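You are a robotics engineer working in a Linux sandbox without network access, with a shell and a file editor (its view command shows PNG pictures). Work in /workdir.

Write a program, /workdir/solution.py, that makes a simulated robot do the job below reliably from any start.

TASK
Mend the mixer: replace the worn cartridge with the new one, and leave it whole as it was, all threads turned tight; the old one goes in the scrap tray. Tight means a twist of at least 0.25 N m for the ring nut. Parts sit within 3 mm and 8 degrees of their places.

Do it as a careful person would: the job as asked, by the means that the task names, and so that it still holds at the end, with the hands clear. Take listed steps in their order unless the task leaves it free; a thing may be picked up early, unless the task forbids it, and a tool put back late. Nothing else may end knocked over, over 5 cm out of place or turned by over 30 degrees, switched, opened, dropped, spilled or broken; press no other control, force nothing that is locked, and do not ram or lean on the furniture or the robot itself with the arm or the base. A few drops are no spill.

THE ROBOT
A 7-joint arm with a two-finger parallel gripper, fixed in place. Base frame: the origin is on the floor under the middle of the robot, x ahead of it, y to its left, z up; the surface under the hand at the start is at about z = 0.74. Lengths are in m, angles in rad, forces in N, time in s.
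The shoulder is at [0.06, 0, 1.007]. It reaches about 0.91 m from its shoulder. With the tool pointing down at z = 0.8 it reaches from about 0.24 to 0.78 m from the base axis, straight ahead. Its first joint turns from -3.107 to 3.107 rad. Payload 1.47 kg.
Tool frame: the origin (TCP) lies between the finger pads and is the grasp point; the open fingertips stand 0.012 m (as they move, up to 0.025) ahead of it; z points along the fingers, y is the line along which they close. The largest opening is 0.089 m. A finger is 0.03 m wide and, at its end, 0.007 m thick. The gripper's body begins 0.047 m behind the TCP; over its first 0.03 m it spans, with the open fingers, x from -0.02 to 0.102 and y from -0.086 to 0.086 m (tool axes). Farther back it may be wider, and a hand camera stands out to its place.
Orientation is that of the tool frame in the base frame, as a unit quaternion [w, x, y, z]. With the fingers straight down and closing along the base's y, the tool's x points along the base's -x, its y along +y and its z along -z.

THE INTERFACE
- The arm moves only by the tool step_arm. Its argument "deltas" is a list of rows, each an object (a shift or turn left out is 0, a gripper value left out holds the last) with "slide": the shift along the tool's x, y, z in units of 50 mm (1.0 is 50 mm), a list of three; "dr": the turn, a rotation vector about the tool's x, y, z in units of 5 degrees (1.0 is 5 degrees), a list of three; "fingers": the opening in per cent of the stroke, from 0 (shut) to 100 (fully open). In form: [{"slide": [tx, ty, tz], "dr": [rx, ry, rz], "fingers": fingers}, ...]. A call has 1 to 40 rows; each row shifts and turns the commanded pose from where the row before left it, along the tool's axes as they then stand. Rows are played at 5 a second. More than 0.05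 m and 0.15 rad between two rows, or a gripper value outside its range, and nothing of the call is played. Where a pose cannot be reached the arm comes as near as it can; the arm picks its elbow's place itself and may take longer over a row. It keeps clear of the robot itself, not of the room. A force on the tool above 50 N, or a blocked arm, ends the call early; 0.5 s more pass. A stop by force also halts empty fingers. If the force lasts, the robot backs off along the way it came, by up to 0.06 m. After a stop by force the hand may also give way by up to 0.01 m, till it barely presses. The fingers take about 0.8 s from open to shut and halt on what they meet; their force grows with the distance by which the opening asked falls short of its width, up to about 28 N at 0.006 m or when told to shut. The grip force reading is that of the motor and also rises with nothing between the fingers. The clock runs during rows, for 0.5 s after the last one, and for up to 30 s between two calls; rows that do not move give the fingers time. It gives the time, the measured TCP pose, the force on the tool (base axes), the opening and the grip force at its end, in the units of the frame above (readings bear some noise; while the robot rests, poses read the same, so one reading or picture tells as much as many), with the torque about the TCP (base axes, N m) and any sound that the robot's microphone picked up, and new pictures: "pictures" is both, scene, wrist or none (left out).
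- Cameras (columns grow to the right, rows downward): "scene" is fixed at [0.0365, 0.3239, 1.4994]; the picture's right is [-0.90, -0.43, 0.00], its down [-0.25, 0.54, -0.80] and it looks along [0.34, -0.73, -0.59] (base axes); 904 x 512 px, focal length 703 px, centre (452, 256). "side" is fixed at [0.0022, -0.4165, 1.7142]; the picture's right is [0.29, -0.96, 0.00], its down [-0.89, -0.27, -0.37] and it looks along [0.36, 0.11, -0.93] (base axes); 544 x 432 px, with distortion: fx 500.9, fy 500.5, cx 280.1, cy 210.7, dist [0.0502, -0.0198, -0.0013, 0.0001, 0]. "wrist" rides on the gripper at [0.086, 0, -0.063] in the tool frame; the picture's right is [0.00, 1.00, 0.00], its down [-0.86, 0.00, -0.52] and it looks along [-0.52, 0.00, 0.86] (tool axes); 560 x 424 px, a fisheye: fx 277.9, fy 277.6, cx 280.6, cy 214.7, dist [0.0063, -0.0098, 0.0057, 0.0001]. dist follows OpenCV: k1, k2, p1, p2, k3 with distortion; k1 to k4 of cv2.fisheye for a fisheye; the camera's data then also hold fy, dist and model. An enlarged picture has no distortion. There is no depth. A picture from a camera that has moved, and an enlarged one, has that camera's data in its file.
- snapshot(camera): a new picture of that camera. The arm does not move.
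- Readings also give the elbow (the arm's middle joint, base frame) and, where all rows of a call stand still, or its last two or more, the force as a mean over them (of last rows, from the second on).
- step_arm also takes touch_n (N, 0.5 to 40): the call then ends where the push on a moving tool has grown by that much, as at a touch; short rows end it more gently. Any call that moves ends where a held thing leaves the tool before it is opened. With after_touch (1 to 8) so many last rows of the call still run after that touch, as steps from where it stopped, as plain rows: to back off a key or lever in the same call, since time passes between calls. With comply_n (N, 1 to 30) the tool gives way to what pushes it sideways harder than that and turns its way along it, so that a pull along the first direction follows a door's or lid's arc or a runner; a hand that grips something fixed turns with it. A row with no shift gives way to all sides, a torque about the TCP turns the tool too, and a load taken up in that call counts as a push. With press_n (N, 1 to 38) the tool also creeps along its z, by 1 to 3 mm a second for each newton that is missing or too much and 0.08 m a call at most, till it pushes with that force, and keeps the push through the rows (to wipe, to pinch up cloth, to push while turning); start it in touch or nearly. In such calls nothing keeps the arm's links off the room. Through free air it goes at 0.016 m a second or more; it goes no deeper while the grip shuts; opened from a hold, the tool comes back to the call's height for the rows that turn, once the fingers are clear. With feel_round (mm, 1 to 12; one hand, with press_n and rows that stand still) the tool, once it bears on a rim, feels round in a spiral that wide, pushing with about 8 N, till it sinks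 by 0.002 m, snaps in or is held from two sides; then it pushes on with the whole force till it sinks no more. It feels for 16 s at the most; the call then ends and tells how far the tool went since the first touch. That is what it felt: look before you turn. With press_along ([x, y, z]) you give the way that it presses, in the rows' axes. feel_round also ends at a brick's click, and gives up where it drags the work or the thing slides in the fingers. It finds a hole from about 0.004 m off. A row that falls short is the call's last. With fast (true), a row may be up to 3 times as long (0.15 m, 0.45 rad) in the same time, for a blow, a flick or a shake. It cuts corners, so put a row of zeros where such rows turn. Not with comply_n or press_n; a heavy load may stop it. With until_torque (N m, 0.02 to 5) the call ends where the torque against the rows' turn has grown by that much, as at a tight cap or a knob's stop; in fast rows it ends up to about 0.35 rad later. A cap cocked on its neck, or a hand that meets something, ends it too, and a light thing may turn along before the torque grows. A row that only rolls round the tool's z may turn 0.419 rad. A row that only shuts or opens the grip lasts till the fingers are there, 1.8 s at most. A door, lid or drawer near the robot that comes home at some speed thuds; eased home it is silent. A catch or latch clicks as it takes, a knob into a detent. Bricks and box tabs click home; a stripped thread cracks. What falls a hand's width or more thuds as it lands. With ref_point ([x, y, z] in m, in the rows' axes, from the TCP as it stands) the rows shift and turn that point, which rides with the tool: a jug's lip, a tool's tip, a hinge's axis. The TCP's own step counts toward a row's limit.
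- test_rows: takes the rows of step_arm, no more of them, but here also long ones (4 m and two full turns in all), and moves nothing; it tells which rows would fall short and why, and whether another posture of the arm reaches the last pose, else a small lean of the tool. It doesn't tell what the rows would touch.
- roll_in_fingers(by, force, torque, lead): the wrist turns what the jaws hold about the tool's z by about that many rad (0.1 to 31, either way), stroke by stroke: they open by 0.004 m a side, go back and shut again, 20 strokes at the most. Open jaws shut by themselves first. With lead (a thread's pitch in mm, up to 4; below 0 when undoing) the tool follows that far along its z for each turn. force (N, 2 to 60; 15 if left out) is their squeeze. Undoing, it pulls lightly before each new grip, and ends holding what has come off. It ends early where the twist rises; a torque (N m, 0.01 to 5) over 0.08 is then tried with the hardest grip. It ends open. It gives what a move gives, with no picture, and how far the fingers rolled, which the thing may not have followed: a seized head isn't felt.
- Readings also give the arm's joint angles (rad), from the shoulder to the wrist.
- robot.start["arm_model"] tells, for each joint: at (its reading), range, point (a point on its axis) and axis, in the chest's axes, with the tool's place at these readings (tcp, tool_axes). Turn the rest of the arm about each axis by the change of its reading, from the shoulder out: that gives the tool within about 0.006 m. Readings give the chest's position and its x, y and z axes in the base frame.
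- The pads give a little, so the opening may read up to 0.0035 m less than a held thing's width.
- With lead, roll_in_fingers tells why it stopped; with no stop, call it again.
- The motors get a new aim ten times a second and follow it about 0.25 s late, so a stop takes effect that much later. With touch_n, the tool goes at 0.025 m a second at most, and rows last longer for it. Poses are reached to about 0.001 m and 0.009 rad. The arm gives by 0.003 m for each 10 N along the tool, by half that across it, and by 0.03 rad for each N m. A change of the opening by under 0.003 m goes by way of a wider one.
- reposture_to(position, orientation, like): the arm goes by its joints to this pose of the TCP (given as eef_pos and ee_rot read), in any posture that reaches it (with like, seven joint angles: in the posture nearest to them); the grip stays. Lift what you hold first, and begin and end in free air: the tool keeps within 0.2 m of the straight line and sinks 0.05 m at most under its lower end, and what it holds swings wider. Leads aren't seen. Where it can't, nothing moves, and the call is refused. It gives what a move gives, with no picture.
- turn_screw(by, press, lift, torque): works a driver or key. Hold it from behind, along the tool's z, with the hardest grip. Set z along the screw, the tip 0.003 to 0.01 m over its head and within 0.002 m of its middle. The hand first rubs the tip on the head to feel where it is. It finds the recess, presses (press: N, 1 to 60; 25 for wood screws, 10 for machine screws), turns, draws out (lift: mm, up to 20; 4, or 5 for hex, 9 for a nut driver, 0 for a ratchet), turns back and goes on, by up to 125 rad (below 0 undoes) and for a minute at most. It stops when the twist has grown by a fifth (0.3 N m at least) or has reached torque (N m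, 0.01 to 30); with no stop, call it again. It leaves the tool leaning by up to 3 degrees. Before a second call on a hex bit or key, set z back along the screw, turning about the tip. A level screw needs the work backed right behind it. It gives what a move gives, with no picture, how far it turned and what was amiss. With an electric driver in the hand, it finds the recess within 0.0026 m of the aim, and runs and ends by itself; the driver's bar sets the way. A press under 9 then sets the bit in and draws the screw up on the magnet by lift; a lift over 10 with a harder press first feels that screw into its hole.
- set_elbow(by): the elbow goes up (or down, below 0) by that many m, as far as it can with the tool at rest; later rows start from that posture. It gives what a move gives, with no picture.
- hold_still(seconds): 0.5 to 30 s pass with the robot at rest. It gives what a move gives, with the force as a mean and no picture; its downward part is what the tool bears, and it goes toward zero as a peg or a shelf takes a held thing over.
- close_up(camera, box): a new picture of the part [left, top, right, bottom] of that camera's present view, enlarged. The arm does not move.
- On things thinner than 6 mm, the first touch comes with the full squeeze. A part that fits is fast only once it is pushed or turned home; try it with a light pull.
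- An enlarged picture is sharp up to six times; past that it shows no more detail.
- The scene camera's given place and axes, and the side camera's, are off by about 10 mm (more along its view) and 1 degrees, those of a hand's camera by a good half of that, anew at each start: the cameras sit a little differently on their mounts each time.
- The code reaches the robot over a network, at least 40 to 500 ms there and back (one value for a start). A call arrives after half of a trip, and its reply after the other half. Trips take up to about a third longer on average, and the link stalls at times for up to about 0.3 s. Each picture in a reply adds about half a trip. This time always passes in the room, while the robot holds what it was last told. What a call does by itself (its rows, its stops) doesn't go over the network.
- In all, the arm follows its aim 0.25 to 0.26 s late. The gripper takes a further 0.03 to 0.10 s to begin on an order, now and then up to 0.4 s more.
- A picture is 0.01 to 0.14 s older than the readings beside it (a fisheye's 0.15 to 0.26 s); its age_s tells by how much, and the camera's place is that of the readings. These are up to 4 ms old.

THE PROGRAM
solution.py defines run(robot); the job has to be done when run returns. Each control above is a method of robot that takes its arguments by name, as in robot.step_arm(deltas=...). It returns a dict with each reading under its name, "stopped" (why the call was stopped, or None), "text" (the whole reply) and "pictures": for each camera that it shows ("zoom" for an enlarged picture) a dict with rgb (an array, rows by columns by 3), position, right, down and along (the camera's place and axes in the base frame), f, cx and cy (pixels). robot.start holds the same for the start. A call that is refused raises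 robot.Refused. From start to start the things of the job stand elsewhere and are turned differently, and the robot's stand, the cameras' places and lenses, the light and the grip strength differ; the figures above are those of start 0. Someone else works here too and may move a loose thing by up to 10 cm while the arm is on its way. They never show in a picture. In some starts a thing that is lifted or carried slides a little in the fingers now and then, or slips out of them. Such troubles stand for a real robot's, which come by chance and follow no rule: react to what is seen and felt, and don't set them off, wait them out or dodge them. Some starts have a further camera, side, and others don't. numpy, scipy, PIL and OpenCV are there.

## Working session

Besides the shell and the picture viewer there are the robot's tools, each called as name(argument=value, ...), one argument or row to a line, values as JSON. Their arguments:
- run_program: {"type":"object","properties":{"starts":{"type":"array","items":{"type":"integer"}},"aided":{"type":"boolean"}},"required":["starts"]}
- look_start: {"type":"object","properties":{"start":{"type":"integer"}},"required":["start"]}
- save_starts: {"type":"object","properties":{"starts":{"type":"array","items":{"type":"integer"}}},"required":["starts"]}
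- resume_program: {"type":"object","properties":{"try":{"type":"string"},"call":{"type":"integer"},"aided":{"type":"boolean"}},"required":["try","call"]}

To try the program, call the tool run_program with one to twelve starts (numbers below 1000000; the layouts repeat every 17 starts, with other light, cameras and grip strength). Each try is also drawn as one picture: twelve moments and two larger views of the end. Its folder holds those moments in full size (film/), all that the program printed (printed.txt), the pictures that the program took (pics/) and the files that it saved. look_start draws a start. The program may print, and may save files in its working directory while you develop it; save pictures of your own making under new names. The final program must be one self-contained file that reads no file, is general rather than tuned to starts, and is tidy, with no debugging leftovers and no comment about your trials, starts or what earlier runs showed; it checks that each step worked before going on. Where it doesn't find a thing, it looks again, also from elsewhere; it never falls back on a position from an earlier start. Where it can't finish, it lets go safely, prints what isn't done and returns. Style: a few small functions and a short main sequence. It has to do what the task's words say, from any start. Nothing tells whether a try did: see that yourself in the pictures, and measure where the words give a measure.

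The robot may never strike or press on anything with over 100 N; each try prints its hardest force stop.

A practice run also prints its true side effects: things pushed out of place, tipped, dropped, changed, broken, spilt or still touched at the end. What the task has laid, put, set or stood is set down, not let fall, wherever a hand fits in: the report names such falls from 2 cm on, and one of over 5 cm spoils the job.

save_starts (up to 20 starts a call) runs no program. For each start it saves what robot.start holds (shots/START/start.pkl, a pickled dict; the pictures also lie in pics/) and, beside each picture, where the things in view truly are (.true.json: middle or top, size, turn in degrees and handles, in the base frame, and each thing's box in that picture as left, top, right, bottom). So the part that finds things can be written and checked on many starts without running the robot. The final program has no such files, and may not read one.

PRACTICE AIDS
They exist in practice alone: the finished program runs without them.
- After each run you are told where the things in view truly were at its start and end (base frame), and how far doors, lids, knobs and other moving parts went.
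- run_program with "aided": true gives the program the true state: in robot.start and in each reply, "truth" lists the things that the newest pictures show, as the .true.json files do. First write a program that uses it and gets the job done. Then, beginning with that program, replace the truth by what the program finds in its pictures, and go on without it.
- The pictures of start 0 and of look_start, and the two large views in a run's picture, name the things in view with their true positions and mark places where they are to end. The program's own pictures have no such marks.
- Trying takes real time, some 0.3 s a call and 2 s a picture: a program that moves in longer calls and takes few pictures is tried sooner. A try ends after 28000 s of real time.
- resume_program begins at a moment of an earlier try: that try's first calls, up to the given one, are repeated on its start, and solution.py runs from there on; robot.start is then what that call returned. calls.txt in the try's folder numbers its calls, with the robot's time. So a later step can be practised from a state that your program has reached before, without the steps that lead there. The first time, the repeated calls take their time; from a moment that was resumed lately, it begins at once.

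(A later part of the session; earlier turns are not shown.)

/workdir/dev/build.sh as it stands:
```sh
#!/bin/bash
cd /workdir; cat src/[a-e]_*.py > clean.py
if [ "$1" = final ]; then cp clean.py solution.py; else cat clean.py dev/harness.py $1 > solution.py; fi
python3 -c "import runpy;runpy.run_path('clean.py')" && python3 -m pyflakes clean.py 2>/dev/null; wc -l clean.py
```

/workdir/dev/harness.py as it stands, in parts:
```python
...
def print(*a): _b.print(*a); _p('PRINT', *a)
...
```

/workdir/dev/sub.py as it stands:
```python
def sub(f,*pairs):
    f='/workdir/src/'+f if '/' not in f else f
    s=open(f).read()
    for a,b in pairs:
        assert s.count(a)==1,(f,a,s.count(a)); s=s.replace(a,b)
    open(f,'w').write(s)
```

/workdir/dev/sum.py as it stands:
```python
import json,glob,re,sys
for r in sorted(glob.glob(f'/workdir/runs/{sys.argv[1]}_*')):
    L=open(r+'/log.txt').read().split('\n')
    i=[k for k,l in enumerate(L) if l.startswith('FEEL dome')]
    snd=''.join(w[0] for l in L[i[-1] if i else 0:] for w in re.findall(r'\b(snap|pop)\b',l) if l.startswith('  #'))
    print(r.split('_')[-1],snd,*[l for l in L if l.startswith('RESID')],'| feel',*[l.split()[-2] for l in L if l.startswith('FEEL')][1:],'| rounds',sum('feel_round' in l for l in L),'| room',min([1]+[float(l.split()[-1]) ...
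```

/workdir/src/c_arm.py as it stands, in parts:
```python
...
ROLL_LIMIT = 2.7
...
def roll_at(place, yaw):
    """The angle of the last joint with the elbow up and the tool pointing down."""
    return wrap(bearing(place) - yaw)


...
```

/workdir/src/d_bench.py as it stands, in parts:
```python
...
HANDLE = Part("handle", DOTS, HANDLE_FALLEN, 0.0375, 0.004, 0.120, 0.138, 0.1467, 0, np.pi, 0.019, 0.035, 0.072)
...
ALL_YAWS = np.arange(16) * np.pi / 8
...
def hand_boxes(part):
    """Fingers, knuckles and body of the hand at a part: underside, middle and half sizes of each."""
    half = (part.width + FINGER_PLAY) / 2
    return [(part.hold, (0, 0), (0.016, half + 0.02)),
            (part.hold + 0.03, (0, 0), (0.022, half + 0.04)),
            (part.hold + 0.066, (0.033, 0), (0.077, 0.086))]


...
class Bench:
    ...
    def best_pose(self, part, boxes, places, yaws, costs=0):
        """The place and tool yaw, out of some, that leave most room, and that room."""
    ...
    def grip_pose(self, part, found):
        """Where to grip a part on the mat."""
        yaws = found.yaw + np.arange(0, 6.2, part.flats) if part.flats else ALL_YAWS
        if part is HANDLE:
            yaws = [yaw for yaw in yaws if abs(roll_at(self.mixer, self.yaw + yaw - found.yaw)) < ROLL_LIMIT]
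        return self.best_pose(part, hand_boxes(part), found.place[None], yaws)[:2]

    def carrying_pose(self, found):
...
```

```bash
cd /workdir; cat > /tmp/e7.py <<'EOF'
exec(open('/workdir/dev/sub.py').read())
sub('d_bench.py',
 ('''        """Where to grip a part on the mat."""
        yaws = found.yaw + np.arange(0, 6.2, part.flats) if part.flats else ALL_YAWS
        if part is HANDLE:
            yaws = [yaw for yaw in yaws if abs(roll_at(self.mixer, self.yaw + yaw - found.yaw)) < ROLL_LIMIT]
        return self.best_pose(part, hand_boxes(part), found.place[None], yaws)[:2]
''', '''        """Where to grip a part on the mat. The handle is gripped so that the wrist can fit it,
        and a little askew only if there is no room otherwise."""
        twists, costs = np.arange(0, 6.2, part.flats) if part.flats else ALL_YAWS, 0
        if part is HANDLE:
            twists = np.add.outer(twists, (0, 0.3, -0.3)).ravel()
            twists = twists[np.abs(roll_at(self.mixer, self.yaw + twists)) < ROLL_LIMIT]
            costs = 0.06 * np.abs(np.sin(twists))[:, None]
        return self.best_pose(part, hand_boxes(part), found.place[None], found.yaw + twists, costs)[:2]
'''))
EOF
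python3 /tmp/e7.py; dev/build.sh; cp -r src src_059
```

```text
1130 clean.py
```

run_program(
  starts=[412,413,414,415,416,417,418,419,420,421,422,423],
  aided=true,
)

```text
start 412: the program ran to its end; ended at 737 s after 430 calls; force stops 0; side effects: none; picture: runs/060_start412/film.png
truly, at the start (base frame, m): new cartridge middle [0.241, 0.375, 0.777], turned -15.0 degrees; dome cover middle [0.365, 0.485, 0.843], turned 0.0 degrees; mixer handle middle [0.401, 0.485, 0.878], turned 0.0 degrees; scrap top [0.554, 0.442, 0.744], turned -178.0 degrees; carrier handle middle [0.127, 0.315, 0.828], turned 0.0 degrees; pink hood middle [0.105, 0.405, 0.763], turned 0.0 degrees; yellow hood middle [0.105, 0.485, 0.763], turned 0.0 degrees; green hood middle [0.105, 0.57, 0.763], turned 0.0 degrees; tap leaflet middle [0.376, 0.714, 0.873], turned -5.0 degrees; vent insert middle [0.057, 0.315, 0.749], turned 0.0 degrees
truly, at the end (base frame, m): new cartridge middle [0.365, 0.485, 0.84], turned -1.0 degrees; dome cover middle [0.365, 0.485, 0.843], turned 5.0 degrees; mixer handle middle [0.401, 0.485, 0.878], turned 0.0 degrees; worn cartridge middle [0.543, 0.431, 0.781], turned 91.0 degrees; scrap top [0.554, 0.442, 0.744], turned -178.0 degrees; tap leaflet middle [0.376, 0.714, 0.873], turned -5.0 degrees; scrap tray middle [0.554, 0.442, 0.754], turned -178.0 degrees; carrier handle middle [0.127, 0.315, 0.828], turned 0.0 degrees; yellow hood middle [0.105, 0.485, 0.763], turned 0.0 degrees; pink hood middle [0.105, 0.405, 0.763], turned 0.0 degrees; green hood middle [0.105, 0.57, 0.763], turned 0.0 degrees; vent insert middle [0.057, 0.315, 0.749], turned 0.0 degrees
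The mixer is mended.

start 413: the program ran to its end; ended at 1015 s after 511 calls; force stops 0; side effects: none; picture: runs/060_start413/film.png
truly, at the start (base frame, m): new cartridge middle [0.424, 0.354, 0.777], turned 7.0 degrees; dome cover middle [0.315, 0.535, 0.843], turned 0.0 degrees; mixer handle middle [0.351, 0.535, 0.878], turned 0.0 degrees; scrap top [0.443, 0.515, 0.744], turned 69.0 degrees; carrier handle middle [0.077, 0.365, 0.828], turned 0.0 degrees
truly, at the end (base frame, m): new cartridge middle [0.315, 0.535, 0.84], turned 0.0 degrees; dome cover middle [0.315, 0.535, 0.843], turned 8.0 degrees; mixer handle middle [0.351, 0.535, 0.878], turned 0.0 degrees; worn cartridge middle [0.462, 0.498, 0.781], turned -74.0 degrees; scrap top [0.443, 0.515, 0.744], turned 69.0 degrees; tap leaflet middle [0.313, 0.76, 0.873], turned -6.0 degrees; scrap tray middle [0.443, 0.515, 0.754], turned 69.0 degrees; carrier handle middle [0.077, 0.365, 0.828], turned 0.0 degrees; yellow hood middle [0.055, 0.535, 0.763], turned 0.0 degrees; pink hood middle [0.055, 0.455, 0.763], turned 0.0 degrees; green hood middle [0.055, 0.62, 0.763], turned 0.0 degrees; vent insert middle [0.007, 0.365, 0.749], turned 0.0 degrees
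Setback: the worn cartridge slipped out of the fingers
Setback: the new cartridge is not seated
The mixer is mended.

start 414: the program ran to its end; ended at 797 s after 414 calls; force stops 0; side effects: none; picture: runs/060_start414/film.png
truly, at the start (base frame, m): new cartridge middle [0.26, -0.354, 0.777], turned 38.0 degrees; dome cover middle [0.435, -0.415, 0.843], turned -90.0 degrees; mixer handle middle [0.435, -0.451, 0.878], turned -90.0 degrees; scrap top [0.316, -0.571, 0.744], turned -20.0 degrees; carrier handle middle [0.265, -0.177, 0.828], turned -90.0 degrees; pink hood middle [0.355, -0.155, 0.763], turned -90.0 degrees; yellow hood middle [0.435, -0.155, 0.763], turned -90.0 degrees; green hood middle [0.52, -0.155, 0.763], turned -90.0 degrees; vent insert middle [0.265, -0.107, 0.749], turned -90.0 degrees; tap leaflet middle [0.641, -0.432, 0.873], turned -105.0 degrees; green collar middle [0.36, -0.04, 0.749], turned -90.0 degrees
truly, at the end (base frame, m): new cartridge middle [0.435, -0.415, 0.84], turned -90.0 degrees; dome cover middle [0.435, -0.415, 0.843], turned 112.0 degrees; mixer handle middle [0.435, -0.451, 0.878], turned -90.0 degrees; worn cartridge middle [0.315, -0.575, 0.781], turned -90.0 degrees; scrap top [0.316, -0.572, 0.744], turned -20.0 degrees; tap leaflet middle [0.641, -0.432, 0.873], turned -105.0 degrees; scrap tray middle [0.316, -0.572, 0.754], turned -20.0 degrees; carrier handle middle [0.265, -0.177, 0.828], turned -90.0 degrees; yellow hood middle [0.435, -0.155, 0.763], turned -90.0 degrees; pink hood middle [0.355, -0.155, 0.763], turned -90.0 degrees; green hood middle [0.52, -0.155, 0.763], turned -90.0 degrees; vent insert middle [0.265, -0.107, 0.749], turned -90.0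 degrees
The mixer is mended.

start 415: the program ran to its end; ended at 1857 s after 948 calls; force stops 1, the hardest at 50 N; side effects: mx handle on the floor; picture: runs/060_start415/film.png
truly, at the start (base frame, m): new cartridge middle [0.3, -0.529, 0.777], turned -108.0 degrees; dome cover middle [0.435, -0.365, 0.843], turned -90.0 degrees; mixer handle middle [0.435, -0.401, 0.878], turned -90.0 degrees; scrap top [0.476, -0.497, 0.744], turned -154.0 degrees; carrier handle middle [0.265, -0.127, 0.828], turned -90.0 degrees
truly, at the end (base frame, m): new cartridge middle [0.435, -0.365, 0.84], turned 90.0 degrees; dome cover middle [0.435, -0.365, 0.843], turned -90.0 degrees; mixer handle middle [0.431, -0.233, 0.014], turned 151.0 degrees; worn cartridge middle [0.486, -0.495, 0.781], turned 0.0 degrees; scrap top [0.476, -0.497, 0.744], turned -154.0 degrees; scrap tray middle [0.476, -0.497, 0.754], turned -154.0 degrees; tap leaflet middle [0.689, -0.37, 0.873], turned -95.0 degrees; carrier handle middle [0.265, -0.127, 0.828], turned -90.0 degrees; yellow hood middle [0.435, -0.105, 0.763], turned -90.0 degrees; pink hood middle [0.355, -0.105, 0.763], turned -90.0 degrees; green hood middle [0.52, -0.105, 0.763], turned -90.0 degrees; vent insert middle [0.265, -0.057, 0.749], turned -90.0 degrees
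Setback: the handle slipped out of the fingers
Setback: the handle slipped out of the fingers
Setback: the hand did not get to [ 0.424 -0.597  0.96 ]
Setback: the handle was not found
Setback: the handle was not found
Setback: the handle was not found
Not done: put on the handle

start 416: the program ran to its end; ended at 768 s after 431 calls; force stops 0; side effects: none; picture: runs/060_start416/film.png
truly, at the start (base frame, m): new cartridge middle [0.365, 0.438, 0.777], turned -15.0 degrees; dome cover middle [0.415, 0.535, 0.843], turned 0.0 degrees; mixer handle middle [0.451, 0.535, 0.878], turned 0.0 degrees; scrap top [0.546, 0.433, 0.744], turned -82.0 degrees; carrier handle middle [0.177, 0.365, 0.828], turned 0.0 degrees; pink hood middle [0.155, 0.455, 0.763], turned 0.0 degrees; green collar middle [0.04, 0.46, 0.749], turned 0.0 degrees; yellow hood middle [0.155, 0.535, 0.763], turned 0.0 degrees; vent insert middle [0.041, 0.365, 0.749], turned 0.0 degrees; vent insert middle [0.107, 0.365, 0.749], turned 0.0 degrees; pink collar middle [-0.045, 0.46, 0.749], turned 0.0 degrees; vent insert middle [-0.025, 0.365, 0.749], turned 0.0 degrees; green hood middle [0.155, 0.62, 0.763], turned 0.0 degrees; bottle carrier middle [-0.045, 0.583, 0.753], turned 0.0 degrees; yellow collar middle [-0.13, 0.46, 0.749], turned 0.0 degrees; bottle teat middle [-0.114, 0.365, 0.758], turned 0.0 degrees
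truly, at the end (base frame, m): new cartridge middle [0.415, 0.535, 0.84], turned 0.0 degrees; dome cover middle [0.415, 0.535, 0.843], turned 0.0 degrees; mixer handle middle [0.451, 0.535, 0.878], turned 0.0 degrees; worn cartridge middle [0.547, 0.434, 0.781], turned 67.0 degrees; scrap top [0.546, 0.433, 0.744], turned -82.0 degrees; scrap tray middle [0.546, 0.433, 0.754], turned -82.0 degrees; tap leaflet middle [0.423, 0.801, 0.873], turned 16.0 degrees; carrier handle middle [0.177, 0.365, 0.828], turned 0.0 degrees; yellow hood middle [0.155, 0.535, 0.763], turned 0.0 degrees; pink hood middle [0.155, 0.455, 0.763], turned 0.0 degrees; green hood middle [0.155, 0.62, 0.763], turned 0.0 degrees; vent insert middle [0.107, 0.365, 0.749], turned 0.0 degrees
The mixer is mended.

start 417: the program ran to its end; ended at 789 s after 442 calls; force stops 0; side effects: none; picture: runs/060_start417/film.png
truly, at the start (base frame, m): new cartridge middle [0.233, -0.541, 0.777], turned 154.0 degrees; dome cover middle [0.435, -0.415, 0.843], turned -90.0 degrees; mixer handle middle [0.435, -0.451, 0.878], turned -90.0 degrees; scrap top [0.3, -0.419, 0.744], turned 119.0 degrees; carrier handle middle [0.265, -0.177, 0.828], turned -90.0 degrees; yellow hood middle [0.435, -0.155, 0.763], turned -90.0 degrees; green hood middle [0.52, -0.155, 0.763], turned -90.0 degrees; pink hood middle [0.355, -0.155, 0.763], turned -90.0 degrees; green collar middle [0.36, -0.04, 0.749], turned -90.0 degrees; bottle carrier middle [0.482, 0.045, 0.753], turned -90.0 degrees; pink collar middle [0.36, 0.045, 0.749], turned -90.0 degrees; vent insert middle [0.265, -0.107, 0.749], turned -90.0 degrees; vent insert middle [0.265, -0.041, 0.749], turned -90.0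 degrees; bottle leaflet middle [0.724, 0.045, 0.873], turned -90.0 degrees; vent insert middle [0.265, 0.025, 0.749], turned -90.0 degrees; yellow collar middle [0.36, 0.13, 0.749], turned -90.0 degrees
truly, at the end (base frame, m): new cartridge middle [0.435, -0.415, 0.84], turned 91.0 degrees; dome cover middle [0.435, -0.415, 0.843], turned -90.0 degrees; mixer handle middle [0.435, -0.451, 0.878], turned -90.0 degrees; worn cartridge middle [0.296, -0.423, 0.781], turned -67.0 degrees; scrap top [0.3, -0.419, 0.744], turned 119.0 degrees; scrap tray middle [0.3, -0.419, 0.754], turned 119.0 degrees; carrier handle middle [0.265, -0.177, 0.828], turned -90.0 degrees; yellow hood middle [0.435, -0.155, 0.763], turned -90.0 degrees; pink hood middle [0.355, -0.155, 0.763], turned -90.0 degrees; green hood middle [0.52, -0.155, 0.763], turned -90.0 degrees; tap leaflet middle [0.761, -0.435, 0.873], turned -93.0 degrees; vent insert middle [0.265, -0.107, 0.749], turned -90.0 degrees
Setback: the ring nut is no longer where it was
The mixer is mended.

start 418: the program ran to its end; ended at 762 s after 431 calls; force stops 0; side effects: none; picture: runs/060_start418/film.png
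truly, at the start (base frame, m): new cartridge middle [0.427, 0.409, 0.777], turned 142.0 degrees; dome cover middle [0.415, 0.485, 0.843], turned 0.0 degrees; mixer handle middle [0.451, 0.485, 0.878], turned 0.0 degrees; scrap top [0.594, 0.471, 0.744], turned 122.0 degrees; carrier handle middle [0.177, 0.315, 0.828], turned 0.0 degrees
truly, at the end (base frame, m): new cartridge middle [0.415, 0.485, 0.84], turned -180.0 degrees; dome cover middle [0.415, 0.485, 0.843], turned -9.0 degrees; mixer handle middle [0.451, 0.485, 0.878], turned 0.0 degrees; worn cartridge middle [0.576, 0.449, 0.781], turned 0.0 degrees; scrap top [0.595, 0.471, 0.744], turned 122.0 degrees; scrap tray middle [0.595, 0.471, 0.754], turned 122.0 degrees; carrier handle middle [0.177, 0.315, 0.828], turned 0.0 degrees; yellow hood middle [0.155, 0.485, 0.763], turned 0.0 degrees; tap leaflet middle [0.429, 0.799, 0.873], turned -1.0 degrees; pink hood middle [0.155, 0.405, 0.763], turned 0.0 degrees; green hood middle [0.155, 0.57, 0.763], turned 0.0 degrees; vent insert middle [0.107, 0.315, 0.749], turned 0.0 degrees
The mixer is mended.

start 419: the program ran to its end; ended at 816 s after 464 calls; force stops 0; side effects: none; picture: runs/060_start419/film.png
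truly, at the start (base frame, m): new cartridge middle [0.321, -0.361, 0.777], turned -68.0 degrees; dome cover middle [0.435, -0.465, 0.843], turned -90.0 degrees; mixer handle middle [0.435, -0.501, 0.878], turned -90.0 degrees; scrap top [0.295, -0.555, 0.744], turned -163.0 degrees; carrier handle middle [0.265, -0.227, 0.828], turned -90.0 degrees; vent insert middle [0.265, -0.091, 0.749], turned -90.0 degrees; green collar middle [0.36, -0.09, 0.749], turned -90.0 degrees; pink hood middle [0.355, -0.205, 0.763], turned -90.0 degrees; vent insert middle [0.265, -0.025, 0.749], turned -90.0 degrees; vent insert middle [0.265, -0.157, 0.749], turned -90.0 degrees; pink collar middle [0.36, -0.005, 0.749], turned -90.0 degrees; yellow hood middle [0.435, -0.205, 0.763], turned -90.0 degrees; bottle teat middle [0.265, 0.064, 0.758], turned -90.0 degrees
truly, at the end (base frame, m): new cartridge middle [0.435, -0.465, 0.84], turned -90.0 degrees; dome cover middle [0.435, -0.465, 0.843], turned -90.0 degrees; mixer handle middle [0.435, -0.501, 0.878], turned -90.0 degrees; worn cartridge middle [0.295, -0.556, 0.781], turned -68.0 degrees; scrap top [0.295, -0.555, 0.744], turned -163.0 degrees; scrap tray middle [0.295, -0.555, 0.754], turned -163.0 degrees; tap leaflet middle [0.713, -0.467, 0.873], turned -105.0 degrees; carrier handle middle [0.265, -0.227, 0.828], turned -90.0 degrees; yellow hood middle [0.435, -0.205, 0.763], turned -90.0 degrees; pink hood middle [0.355, -0.205, 0.763], turned -90.0 degrees; green hood middle [0.52, -0.205, 0.763], turned -90.0 degrees; vent insert middle [0.265, -0.157, 0.749], turned -90.0 degrees
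Setback: the handle slipped out of the fingers
The mixer is mended.

start 420: the program ran to its end; ended at 894 s after 436 calls; force stops 0; side effects: none; picture: runs/060_start420/film.png
truly, at the start (base frame, m): new cartridge middle [0.246, -0.373, 0.777], turned -174.0 degrees; dome cover middle [0.435, -0.315, 0.843], turned -90.0 degrees; mixer handle middle [0.435, -0.351, 0.878], turned -90.0 degrees; scrap top [0.409, -0.454, 0.744], turned 90.0 degrees
truly, at the end (base frame, m): new cartridge middle [0.435, -0.315, 0.84], turned 90.0 degrees; dome cover middle [0.435, -0.315, 0.843], turned -90.0 degrees; mixer handle middle [0.435, -0.351, 0.878], turned -90.0 degrees; worn cartridge middle [0.4, -0.469, 0.781], turned 67.0 degrees; scrap top [0.409, -0.454, 0.744], turned 90.0 degrees; tap leaflet middle [0.654, -0.336, 0.873], turned -94.0 degrees; scrap tray middle [0.409, -0.454, 0.754], turned 90.0 degrees; carrier handle middle [0.265, -0.077, 0.828], turned -90.0 degrees; yellow hood middle [0.435, -0.055, 0.763], turned -90.0 degrees; pink hood middle [0.355, -0.055, 0.763], turned -90.0 degrees; green hood middle [0.52, -0.055, 0.763], turned -90.0 degrees; vent insert middle [0.265, -0.007, 0.749], turned -90.0 degrees
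The mixer is mended.

start 421: the program ran to its end; ended at 1175 s after 664 calls; force stops 0; side effects: none; picture: runs/060_start421/film.png
truly, at the start (base frame, m): new cartridge middle [0.458, 0.441, 0.777], turned -26.0 degrees; dome cover middle [0.265, 0.585, 0.843], turned 0.0 degrees; mixer handle middle [0.301, 0.585, 0.878], turned 0.0 degrees; scrap top [0.263, 0.45, 0.744], turned 149.0 degrees
truly, at the end (base frame, m): new cartridge middle [0.265, 0.585, 0.84], turned 0.0 degrees; dome cover middle [0.265, 0.585, 0.843], turned -1.0 degrees; mixer handle middle [0.301, 0.585, 0.878], turned 0.0 degrees; worn cartridge middle [0.289, 0.44, 0.781], turned 19.0 degrees; scrap top [0.281, 0.442, 0.744], turned 151.0 degrees; scrap tray middle [0.281, 0.442, 0.754], turned 151.0 degrees; carrier handle middle [0.027, 0.415, 0.828], turned 0.0 degrees; tap leaflet middle [0.271, 0.887, 0.873], turned 2.0 degrees; yellow hood middle [0.005, 0.585, 0.763], turned 0.0 degrees; pink hood middle [0.005, 0.505, 0.763], turned 0.0 degrees; green hood middle [0.005, 0.67, 0.763], turned 0.0 degrees; vent insert middle [-0.043, 0.415, 0.749], turned 0.0 degrees
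Setback: the new cartridge slipped out of the fingers
Setback: the toppled cartridge did not come to stand
Setback: the ring nut slipped out of the fingers
The mixer is mended.

start 422: the program ran to its end; ended at 1115 s after 604 calls; force stops 0; side effects: none; picture: runs/060_start422/film.png
truly, at the start (base frame, m): new cartridge middle [0.398, -0.529, 0.777], turned 131.0 degrees; dome cover middle [0.435, -0.415, 0.843], turned -90.0 degrees; mixer handle middle [0.435, -0.451, 0.878], turned -90.0 degrees; scrap top [0.299, -0.346, 0.744], turned 84.0 degrees; carrier handle middle [0.265, -0.177, 0.828], turned -90.0 degrees; pink hood middle [0.355, -0.155, 0.763], turned -90.0 degrees; yellow hood middle [0.435, -0.155, 0.763], turned -90.0 degrees; green collar middle [0.36, -0.04, 0.749], turned -90.0 degrees; vent insert middle [0.265, -0.107, 0.749], turned -90.0 degrees; green hood middle [0.52, -0.155, 0.763], turned -90.0 degrees; vent insert middle [0.265, -0.041, 0.749], turned -90.0 degrees; pink collar middle [0.36, 0.045, 0.749], turned -90.0 degrees; vent insert middle [0.265, 0.025, 0.749], turned -90.0 degrees; bottle carrier middle [0.482, 0.045, 0.753], turned -90.0 degrees; scrap tray middle [0.299, -0.346, 0.754], turned 84.0 degrees; yellow collar middle [0.36, 0.13, 0.749], turned -90.0 degrees
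truly, at the end (base frame, m): new cartridge middle [0.435, -0.415, 0.84], turned -90.0 degrees; dome cover middle [0.435, -0.415, 0.843], turned -90.0 degrees; mixer handle middle [0.435, -0.451, 0.878], turned -91.0 degrees; worn cartridge middle [0.301, -0.347, 0.781], turned -90.0 degrees; scrap top [0.299, -0.346, 0.744], turned 84.0 degrees; scrap tray middle [0.299, -0.346, 0.754], turned 84.0 degrees; carrier handle middle [0.265, -0.177, 0.828], turned -90.0 degrees; tap leaflet middle [0.741, -0.419, 0.873], turned -92.0 degrees; yellow hood middle [0.435, -0.155, 0.763], turned -90.0 degrees; pink hood middle [0.355, -0.155, 0.763], turned -90.0 degrees; green hood middle [0.52, -0.155, 0.763], turned -90.0 degrees; vent insert middle [0.265, -0.107, 0.749], turned -90.0 degrees
Setback: the new cartridge slipped out of the fingers
The mixer is mended.

start 423: the program ran to its end; ended at 866 s after 425 calls; force stops 0; side effects: none; picture: runs/060_start423/film.png
truly, at the start (base frame, m): new cartridge middle [0.532, 0.41, 0.777], turned 115.0 degrees; dome cover middle [0.365, 0.485, 0.843], turned 0.0 degrees; mixer handle middle [0.401, 0.485, 0.878], turned 0.0 degrees; scrap top [0.326, 0.332, 0.744], turned 139.0 degrees; carrier handle middle [0.127, 0.315, 0.828], turned 0.0 degrees; yellow hood middle [0.105, 0.485, 0.763], turned 0.0 degrees; green collar middle [-0.01, 0.41, 0.749], turned 0.0 degrees; pink hood middle [0.105, 0.405, 0.763], turned 0.0 degrees; green hood middle [0.105, 0.57, 0.763], turned 0.0 degrees; pink collar middle [-0.095, 0.41, 0.749], turned 0.0 degrees; bottle carrier middle [-0.095, 0.532, 0.753], turned 0.0 degrees; vent insert middle [-0.009, 0.315, 0.749], turned 0.0 degrees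; vent insert middle [0.057, 0.315, 0.749], turned 0.0 degrees; vent insert middle [-0.075, 0.315, 0.749], turned 0.0 degrees; yellow collar middle [-0.18, 0.41, 0.749], turned 0.0 degrees; bottle teat middle [-0.164, 0.315, 0.758], turned 0.0 degrees
truly, at the end (base frame, m): new cartridge middle [0.365, 0.485, 0.84], turned 180.0 degrees; dome cover middle [0.365, 0.485, 0.843], turned 180.0 degrees; mixer handle middle [0.401, 0.486, 0.878], turned 1.0 degrees; worn cartridge middle [0.326, 0.332, 0.781], turned 75.0 degrees; scrap top [0.326, 0.333, 0.744], turned 139.0 degrees; tap leaflet middle [0.373, 0.698, 0.873], turned 2.0 degrees; scrap tray middle [0.326, 0.333, 0.754], turned 139.0 degrees; carrier handle middle [0.127, 0.315, 0.828], turned 0.0 degrees; yellow hood middle [0.105, 0.485, 0.763], turned 0.0 degrees; pink hood middle [0.105, 0.405, 0.763], turned 0.0 degrees; green hood middle [0.105, 0.57, 0.763], turned 0.0 degrees; vent insert middle [0.057, 0.315, 0.749], turned 0.0 degrees
The mixer is mended.
```

```bash
cd /workdir; python3 dev/sum.py 060 | cut -c1-120; python3 - <<'EOF'
import json,re
L=open('/workdir/runs/060_start415/log.txt').read().split('\n')
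i=[k for k,l in enumerate(L) if 'slipped' in l][0]
j=[k for k,l in enumerate(L) if 'did not get' in l][0]
last=None
for l in L[i-5:j+3]:
    if l.startswith('PIC'):
        t=json.loads(l[4:])['truth']['mixer handle']; s=(t['centre'],t['yaw'],t['tilt'])
        if s!=last: print('TRUTH',t['n'],s); last=s
    elif 'scan' in l or 'none' in l: pass
    else: print(re.sub(r' T .*? o',' o',l)[:190])
EOF
```

```text
start412 s | feel -0.0 -0.1 0.5 0.2 0.5 0.3 -0.0 -0.2 | rounds 0 | room 0.012 | park
start413 s | feel -0.0 0.1 0.3 0.4 0.5 2.9 2.9 2.7 0.4 0.3 0.3 0.2 | rounds 0 | room -0.01 | park
start414 s | feel -0.0 0.1 0.6 0.2 0.6 0.6 0.5 0.4 | rounds 1 | room 0.011 | park
start415  | feel -0.1 0.1 -0.0 0.4 0.2 0.2 -0.0 -8.3 -8.4 -8.5 | rounds 0 | room -0.077 | park
start416 s | feel -0.2 -0.2 0.3 -0.1 0.1 0.2 -0.1 -0.2 | rounds 0 | room -0.007 | park
start417 s | feel 0.1 0.1 0.6 0.5 0.6 0.4 0.1 -0.0 | rounds 0 | room -0.002 | park
start418 s | feel -0.1 -0.0 -0.0 -0.1 0.3 -0.0 -0.2 -0.2 | rounds 0 | room -0.016 | park
start419 s | feel -0.1 -0.4 0.3 0.2 0.2 0.4 -0.0 -0.3 | rounds 1 | room -0.005 | park
start420 s | feel -0.1 0.1 0.2 0.3 0.2 0.3 -0.1 -0.0 | rounds 1 | room 0.008 | park
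start421 s | feel 0.2 0.1 0.6 0.3 0.5 0.4 -0.1 0.1 | rounds 3 | room -0.031 | park
start422 s | feel 0.1 0.1 0.3 0.1 0.0 0.5 0.2 0.0 | rounds 0 | room -0.011 | park
start423 s | feel -0.0 0.1 0.3 0.3 0.5 0.5 -0.0 0.1 | rounds 1 | room 0.002 | park
  #394 step pick_from_mat>grasp t683 [0.3276, -0.2453, 0.8031] y-67.6 F [0.2, 0.1, -0.4] o 0.0562 j 0.119 0.421  
  #395 step pick_from_mat>grasp touch_n t686 [0.3272, -0.2461, 0.7678] y-67.4 F [0.4, -0.2, -0.7] o 0.0562 j 0.106 0.457  
  #396 step pick_from_mat>grasp t687 [0.327, -0.246, 0.7678] y-67.6 F [0.1, -0.5, 0.5] o 0.0374 j 0.106 0.457  
  #397 step pick_from_mat>lift t689 [0.3265, -0.246, 0.7795] y-67.6 F [0.9, 1.0, -0.4] o 0.0374 j 0.108 0.428  
  #398 step pick_from_mat>lift t691 [0.3298, -0.2455, 0.849] y-67.6 F [-0.7, -0.4, 0.7] o 0.0 j 0.178 0.398  stopped in row 8: the held thing left the tool; the commanded pose is 
PRINT Setback: the handle slipped out of the fingers
  #399 step recover t692 [0.3289, -0.2446, 0.8483] y-67.6 F [-0.6, -0.3, -0.4] o 0.0183 j 0.176 0.398  
  #400 step recover t695 [0.3281, -0.2443, 0.9588] y-67.6 F [0.4, -0.9, 0.1] o 0.0183 j 0.084 0.405  
POSE handle 1 [-0.12  -0.108] yaw 23 room 0.015
  #401 step make_room>travel t696 [0.3273, -0.2445, 0.9601] y-66.6 F [0.4, -0.3, 0.6] o 0.0183 j 0.084 0.394  
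  #402 step make_room t697 [0.3274, -0.2445, 0.9602] y-66.7 F [-0.8, 0.1, -0.6] o 0.0183 j 0.084 0.394  
TRUTH 403 ([0.34, -0.26, 0.758], -66.0, 0)
FIND 403 mixer handle reach 0.110 0.91 [ 0.3265 -0.2265  0.7398] err 1.3 yaw 0.0
POSE handle 1 [-0.138 -0.109] yaw 24 room 0.007
POSE handle 1 [-0.138 -0.109] yaw 24 room 0.007
  #404 step pick_from_mat>visit>travel t698 [0.3262, -0.2267, 0.9594] y-66.2 F [0.3, 0.6, 0.0] o 0.0183 j 0.099 0.412  
  #405 step pick_from_mat>visit t699 [0.3261, -0.2269, 0.9596] y-66.2 F [-0.6, -0.4, -0.6] o 0.0183 j 0.099 0.412  
FIND 406 mixer handle reach 0.110 0.91 [ 0.3266 -0.2265  0.7398] err 1.4 yaw 0.0
  #407 step pick_from_mat t701 [0.3261, -0.2269, 0.9596] y-66.2 F [0.0, -0.7, 1.0] o 0.0559 j 0.099 0.412  
  #408 step pick_from_mat touch_n t709 [0.3261, -0.227, 0.8235] y-66.2 F [0.0, -0.2, -0.5] o 0.0559 j 0.101 0.431  
  #409 step pick_from_mat t710 [0.326, -0.227, 0.8234] y-66.2 F [-0.9, 0.6, -0.4] o 0.0559 j 0.101 0.431  
FIND 410 mixer handle reach 0.015 0.95 [ 0.3265 -0.2267  0.7398] err 1.2 yaw -0.7
  #411 step pick_from_mat>grasp t711 [0.3265, -0.2272, 0.8025] y-66.7 F [0.1, -0.7, 0.5] o 0.0559 j 0.101 0.449  
  #412 step pick_from_mat>grasp touch_n t714 [0.3266, -0.2269, 0.7667] y-66.7 F [0.3, 0.7, 0.3] o 0.0559 j 0.094 0.468  
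  #413 step pick_from_mat>grasp t715 [0.3263, -0.2267, 0.767] y-66.7 F [-0.1, -0.9, 0.1] o 0.0376 j 0.094 0.469  
  #414 step pick_from_mat>lift t716 [0.326, -0.2264, 0.7788] y-66.7 F [0.6, 0.2, 0.0] o 0.0376 j 0.094 0.461  
  #415 step pick_from_mat>lift t720 [0.3265, -0.2269, 0.9594] y-66.7 F [-0.2, -0.3, 0.2] o 0.038 j 0.103 0.421  
  #416 step insert>travel t722 [0.3376, -0.2414, 0.9591] y-66.7 F [-0.7, -0.7, -0.4] o 0.0 j 0.098 0.419 thud, thud, thud, thud stopped in row 3: the held thing left the tool; the commanded 
PRINT Setback: the handle slipped out of the fingers
  #417 step recover t723 [0.3378, -0.2414, 0.9598] y-66.7 F [-0.7, -0.5, -0.1] o 0.0181 j 0.098 0.419  
  #418 step recover t724 [0.3378, -0.2414, 0.9598] y-66.7 F [-0.8, 0.0, -0.6] o 0.0181 j 0.098 0.419  
POSE handle 1 [-0.138 -0.109] yaw 24 room 0.007
  #419 step make_room>travel t725 [0.3272, -0.2256, 0.9602] y-65.8 F [0.2, 0.3, 0.5] o 0.0181 j 0.098 0.41  
  #420 step make_room t726 [0.3273, -0.226, 0.9604] y-65.9 F [-0.2, -0.4, -0.5] o 0.0181 j 0.098 0.41  
TRUTH 421 ([0.431, -0.233, 0.014], 151.0, 90)
POSE handle 1 [-0.138 -0.109] yaw 24 room 0.007
POSE handle 1 [-0.138 -0.109] yaw 24 room 0.007
  #422 step pick_from_mat>visit>travel t727 [0.3264, -0.2264, 0.9594] y-65.9 F [-0.7, -1.0, -0.4] o 0.0181 j 0.096 0.408  
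  #423 step pick_from_mat>visit t727 [0.3265, -0.2264, 0.9594] y-65.9 F [-0.3, -0.4, 0.2] o 0.0181 j 0.096 0.408  
FIND 475 toppled reach 0.250 0.41 [ 0.4463 -0.4761  0.7398] 
POSE toppled handle 1 [0.111 0.011] yaw -1 room -0.063
  #476 step pick_from_mat>turn_over>visit>travel t808 [0.4358, -0.3652, 0.9605] y-90.6 F [-0.3, -1.1, 0.2] o 0.0181 j -0.003 0.808  
  #477 step pick_from_mat>turn_over>visit>travel t809 [0.446, -0.4758, 0.96] y-90.9 F [0.8, -0.9, 0.3] o 0.0181 j 0.012 0.696  
  #478 step pick_from_mat>turn_over>visit t810 [0.4457, -0.4755, 0.9595] y-90.9 F [-0.4, 0.0, 0.0] o 0.0181 j 0.012 0.698  
FIND 482 toppled reach 0.250 0.41 [ 0.5823 -0.4553  0.7398] 
POSE toppled handle 1 [0.091 0.147] yaw 180 room -0.053
  #483 step pick_from_mat>turn_over>visit>travel t830 [0.435, -0.3651, 0.9597] y90.0 F [0.1, 0.6, -0.4] o 0.0181 j 0.271 -2.297  
  #484 step pick_from_mat>turn_over>visit>travel t832 [0.5832, -0.4564, 0.9457] y89.8 F [0.2, 0.1, 0.0] o 0.0181 j 0.225 -2.232  
  #485 step pick_from_mat>turn_over>visit t833 [0.5834, -0.4561, 0.9452] y89.8 F [-0.5, -0.5, 0.1] o 0.0181 j 0.225 -2.232  
FIND 492 toppled reach 0.250 0.43 [ 0.4223 -0.4771  0.7398] 
POSE toppled handle 1 [ 0.112 -0.013] yaw -4 room -0.052
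  #493 step pick_from_mat>turn_over>visit>travel t855 [0.435, -0.3649, 0.9598] y-93.9 F [-0.2, -0.3, 0.0] o 0.0181 j -0.016 0.864  
  #494 step pick_from_mat>turn_over>visit>travel t857 [0.4228, -0.4774, 0.9607] y-93.6 F [0.4, 0.6, 0.3] o 0.0181 j 0.005 0.714  
  #495 step pick_from_mat>turn_over>visit t857 [0.4225, -0.4769, 0.9603] y-93.6 F [-0.2, -0.8, 1.1] o 0.0181 j 0.005 0.716  
FIND 501 toppled reach 0.250 0.40 [ 0.4243 -0.5971  0.7398] 
POSE toppled handle 1 [ 0.232 -0.011] yaw -179 room -0.024
  #502 step pick_from_mat>turn_over>visit>travel t883 [0.4252, -0.5935, 0.9264] y91.0 F [0.9, 1.1, 1.4] o 0.0181 j 0.15 -2.566  stopped in row 16: the force on the tool passed its limit at 5
PRINT Setback: the hand did not get to [ 0.424 -0.597  0.96 ]
  #503 step recover t884 [0.425, -0.5934, 0.9254] y91.0 F [-0.2, 0.7, -1.0] o 0.036 j 0.15 -2.566  
  #504 step recover t885 [0.426, -0.5931, 0.931] y90.9 F [-0.2, 0.3, -0.2] o 0.036 j 0.154 -2.569  
```

```bash
cd /workdir; dev/build.sh final; grep -l "crack" runs/0[56]*/log.txt | wc -l; awk 'length>115{print FILENAME": "FNR": "length}' src/*.py; python3 -m pycodestyle --max-line-length=120 clean.py 2>&1 | head; python3 - <<'EOF'
import re,glob
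for r in sorted(glob.glob('/workdir/runs/060_*')+glob.glob('/workdir/runs/059_*')):
    T=[float(re.search(r' T (\S+)',l).group(1)) for l in open(r+'/log.txt') if l.startswith('  #') and 'tighten' in l]
    import numpy as np
    print(r[-3:], round(np.convolve(T,np.ones(4)/4,'valid').max(),2), end='; ')
EOF
echo; grep -B14 "did not come to stand" runs/060_start421/log.txt | grep -v "^PIC" | cut -c1-170 | tail -9
```

```text
1130 clean.py
0
src/d_bench.py: 79: 116
python3.13: No module named pycodestyle
400 0.59; 401 0.61; 402 0.61; 403 0.54; 404 0.52; 405 0.52; 406 0.49; 407 0.57; 408 0.47; 409 0.53; 410 0.58; 411 0.6; 412 0.62; 413 0.59; 414 0.58; 415 0.57; 416 0.49; 417 0.67; 418 0.55; 419 0.57; 420 0.55; 421 0.59; 422 0.56; 423 0.52; 
  #278 step pick_from_mat>turn_over>lift t497 [0.474, 0.4764, 0.9587] y71.4 F [-0.2, 0.6, -0.3] T -0.01 o 0.0353 j 0.188 -0.33  
POSE toppled cartridge 1471 [-0.071 -0.109] yaw -68 room -0.012
  #279 step pick_from_mat>turn_over>travel t510 [0.2661, 0.5846, 0.9599] y71.4 F [-0.7, 0.4, -0.4] T -0.03 o 0.0347 j 0.243 0.056  
  #280 step pick_from_mat>turn_over>travel t514 [0.2658, 0.5844, 0.9603] y-67.4 F [0.6, -0.1, -0.9] T -0.01 o 0.0347 j -0.12 2.374  
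  #281 step pick_from_mat>turn_over>travel t517 [0.1956, 0.475, 0.9596] y-67.3 F [0.3, -1.0, 0.7] T -0.03 o 0.0347 j -0.093 2.459  
  #282 step pick_from_mat>turn_over>set_down t521 [0.196, 0.4756, 0.7942] y-67.4 F [-0.7, 1.2, 2.9] T 0.01 o 0.0347 j -0.119 2.423  
  #283 step pick_from_mat>turn_over>set_down touch_n t522 [0.1961, 0.4758, 0.7939] y-67.4 F [-1.0, 1.2, 0.5] T 0.0 o 0.0347 j -0.119 2.423  stopped in row 3: the force on
  #284 step pick_from_mat>turn_over>set_down press_n t524 [0.1955, 0.4753, 0.7938] y-67.4 F [-0.5, -0.9, 2.5] T 0.02 o 0.0347 j -0.119 2.426  
PRINT Setback: the toppled cartridge did not come to stand
```

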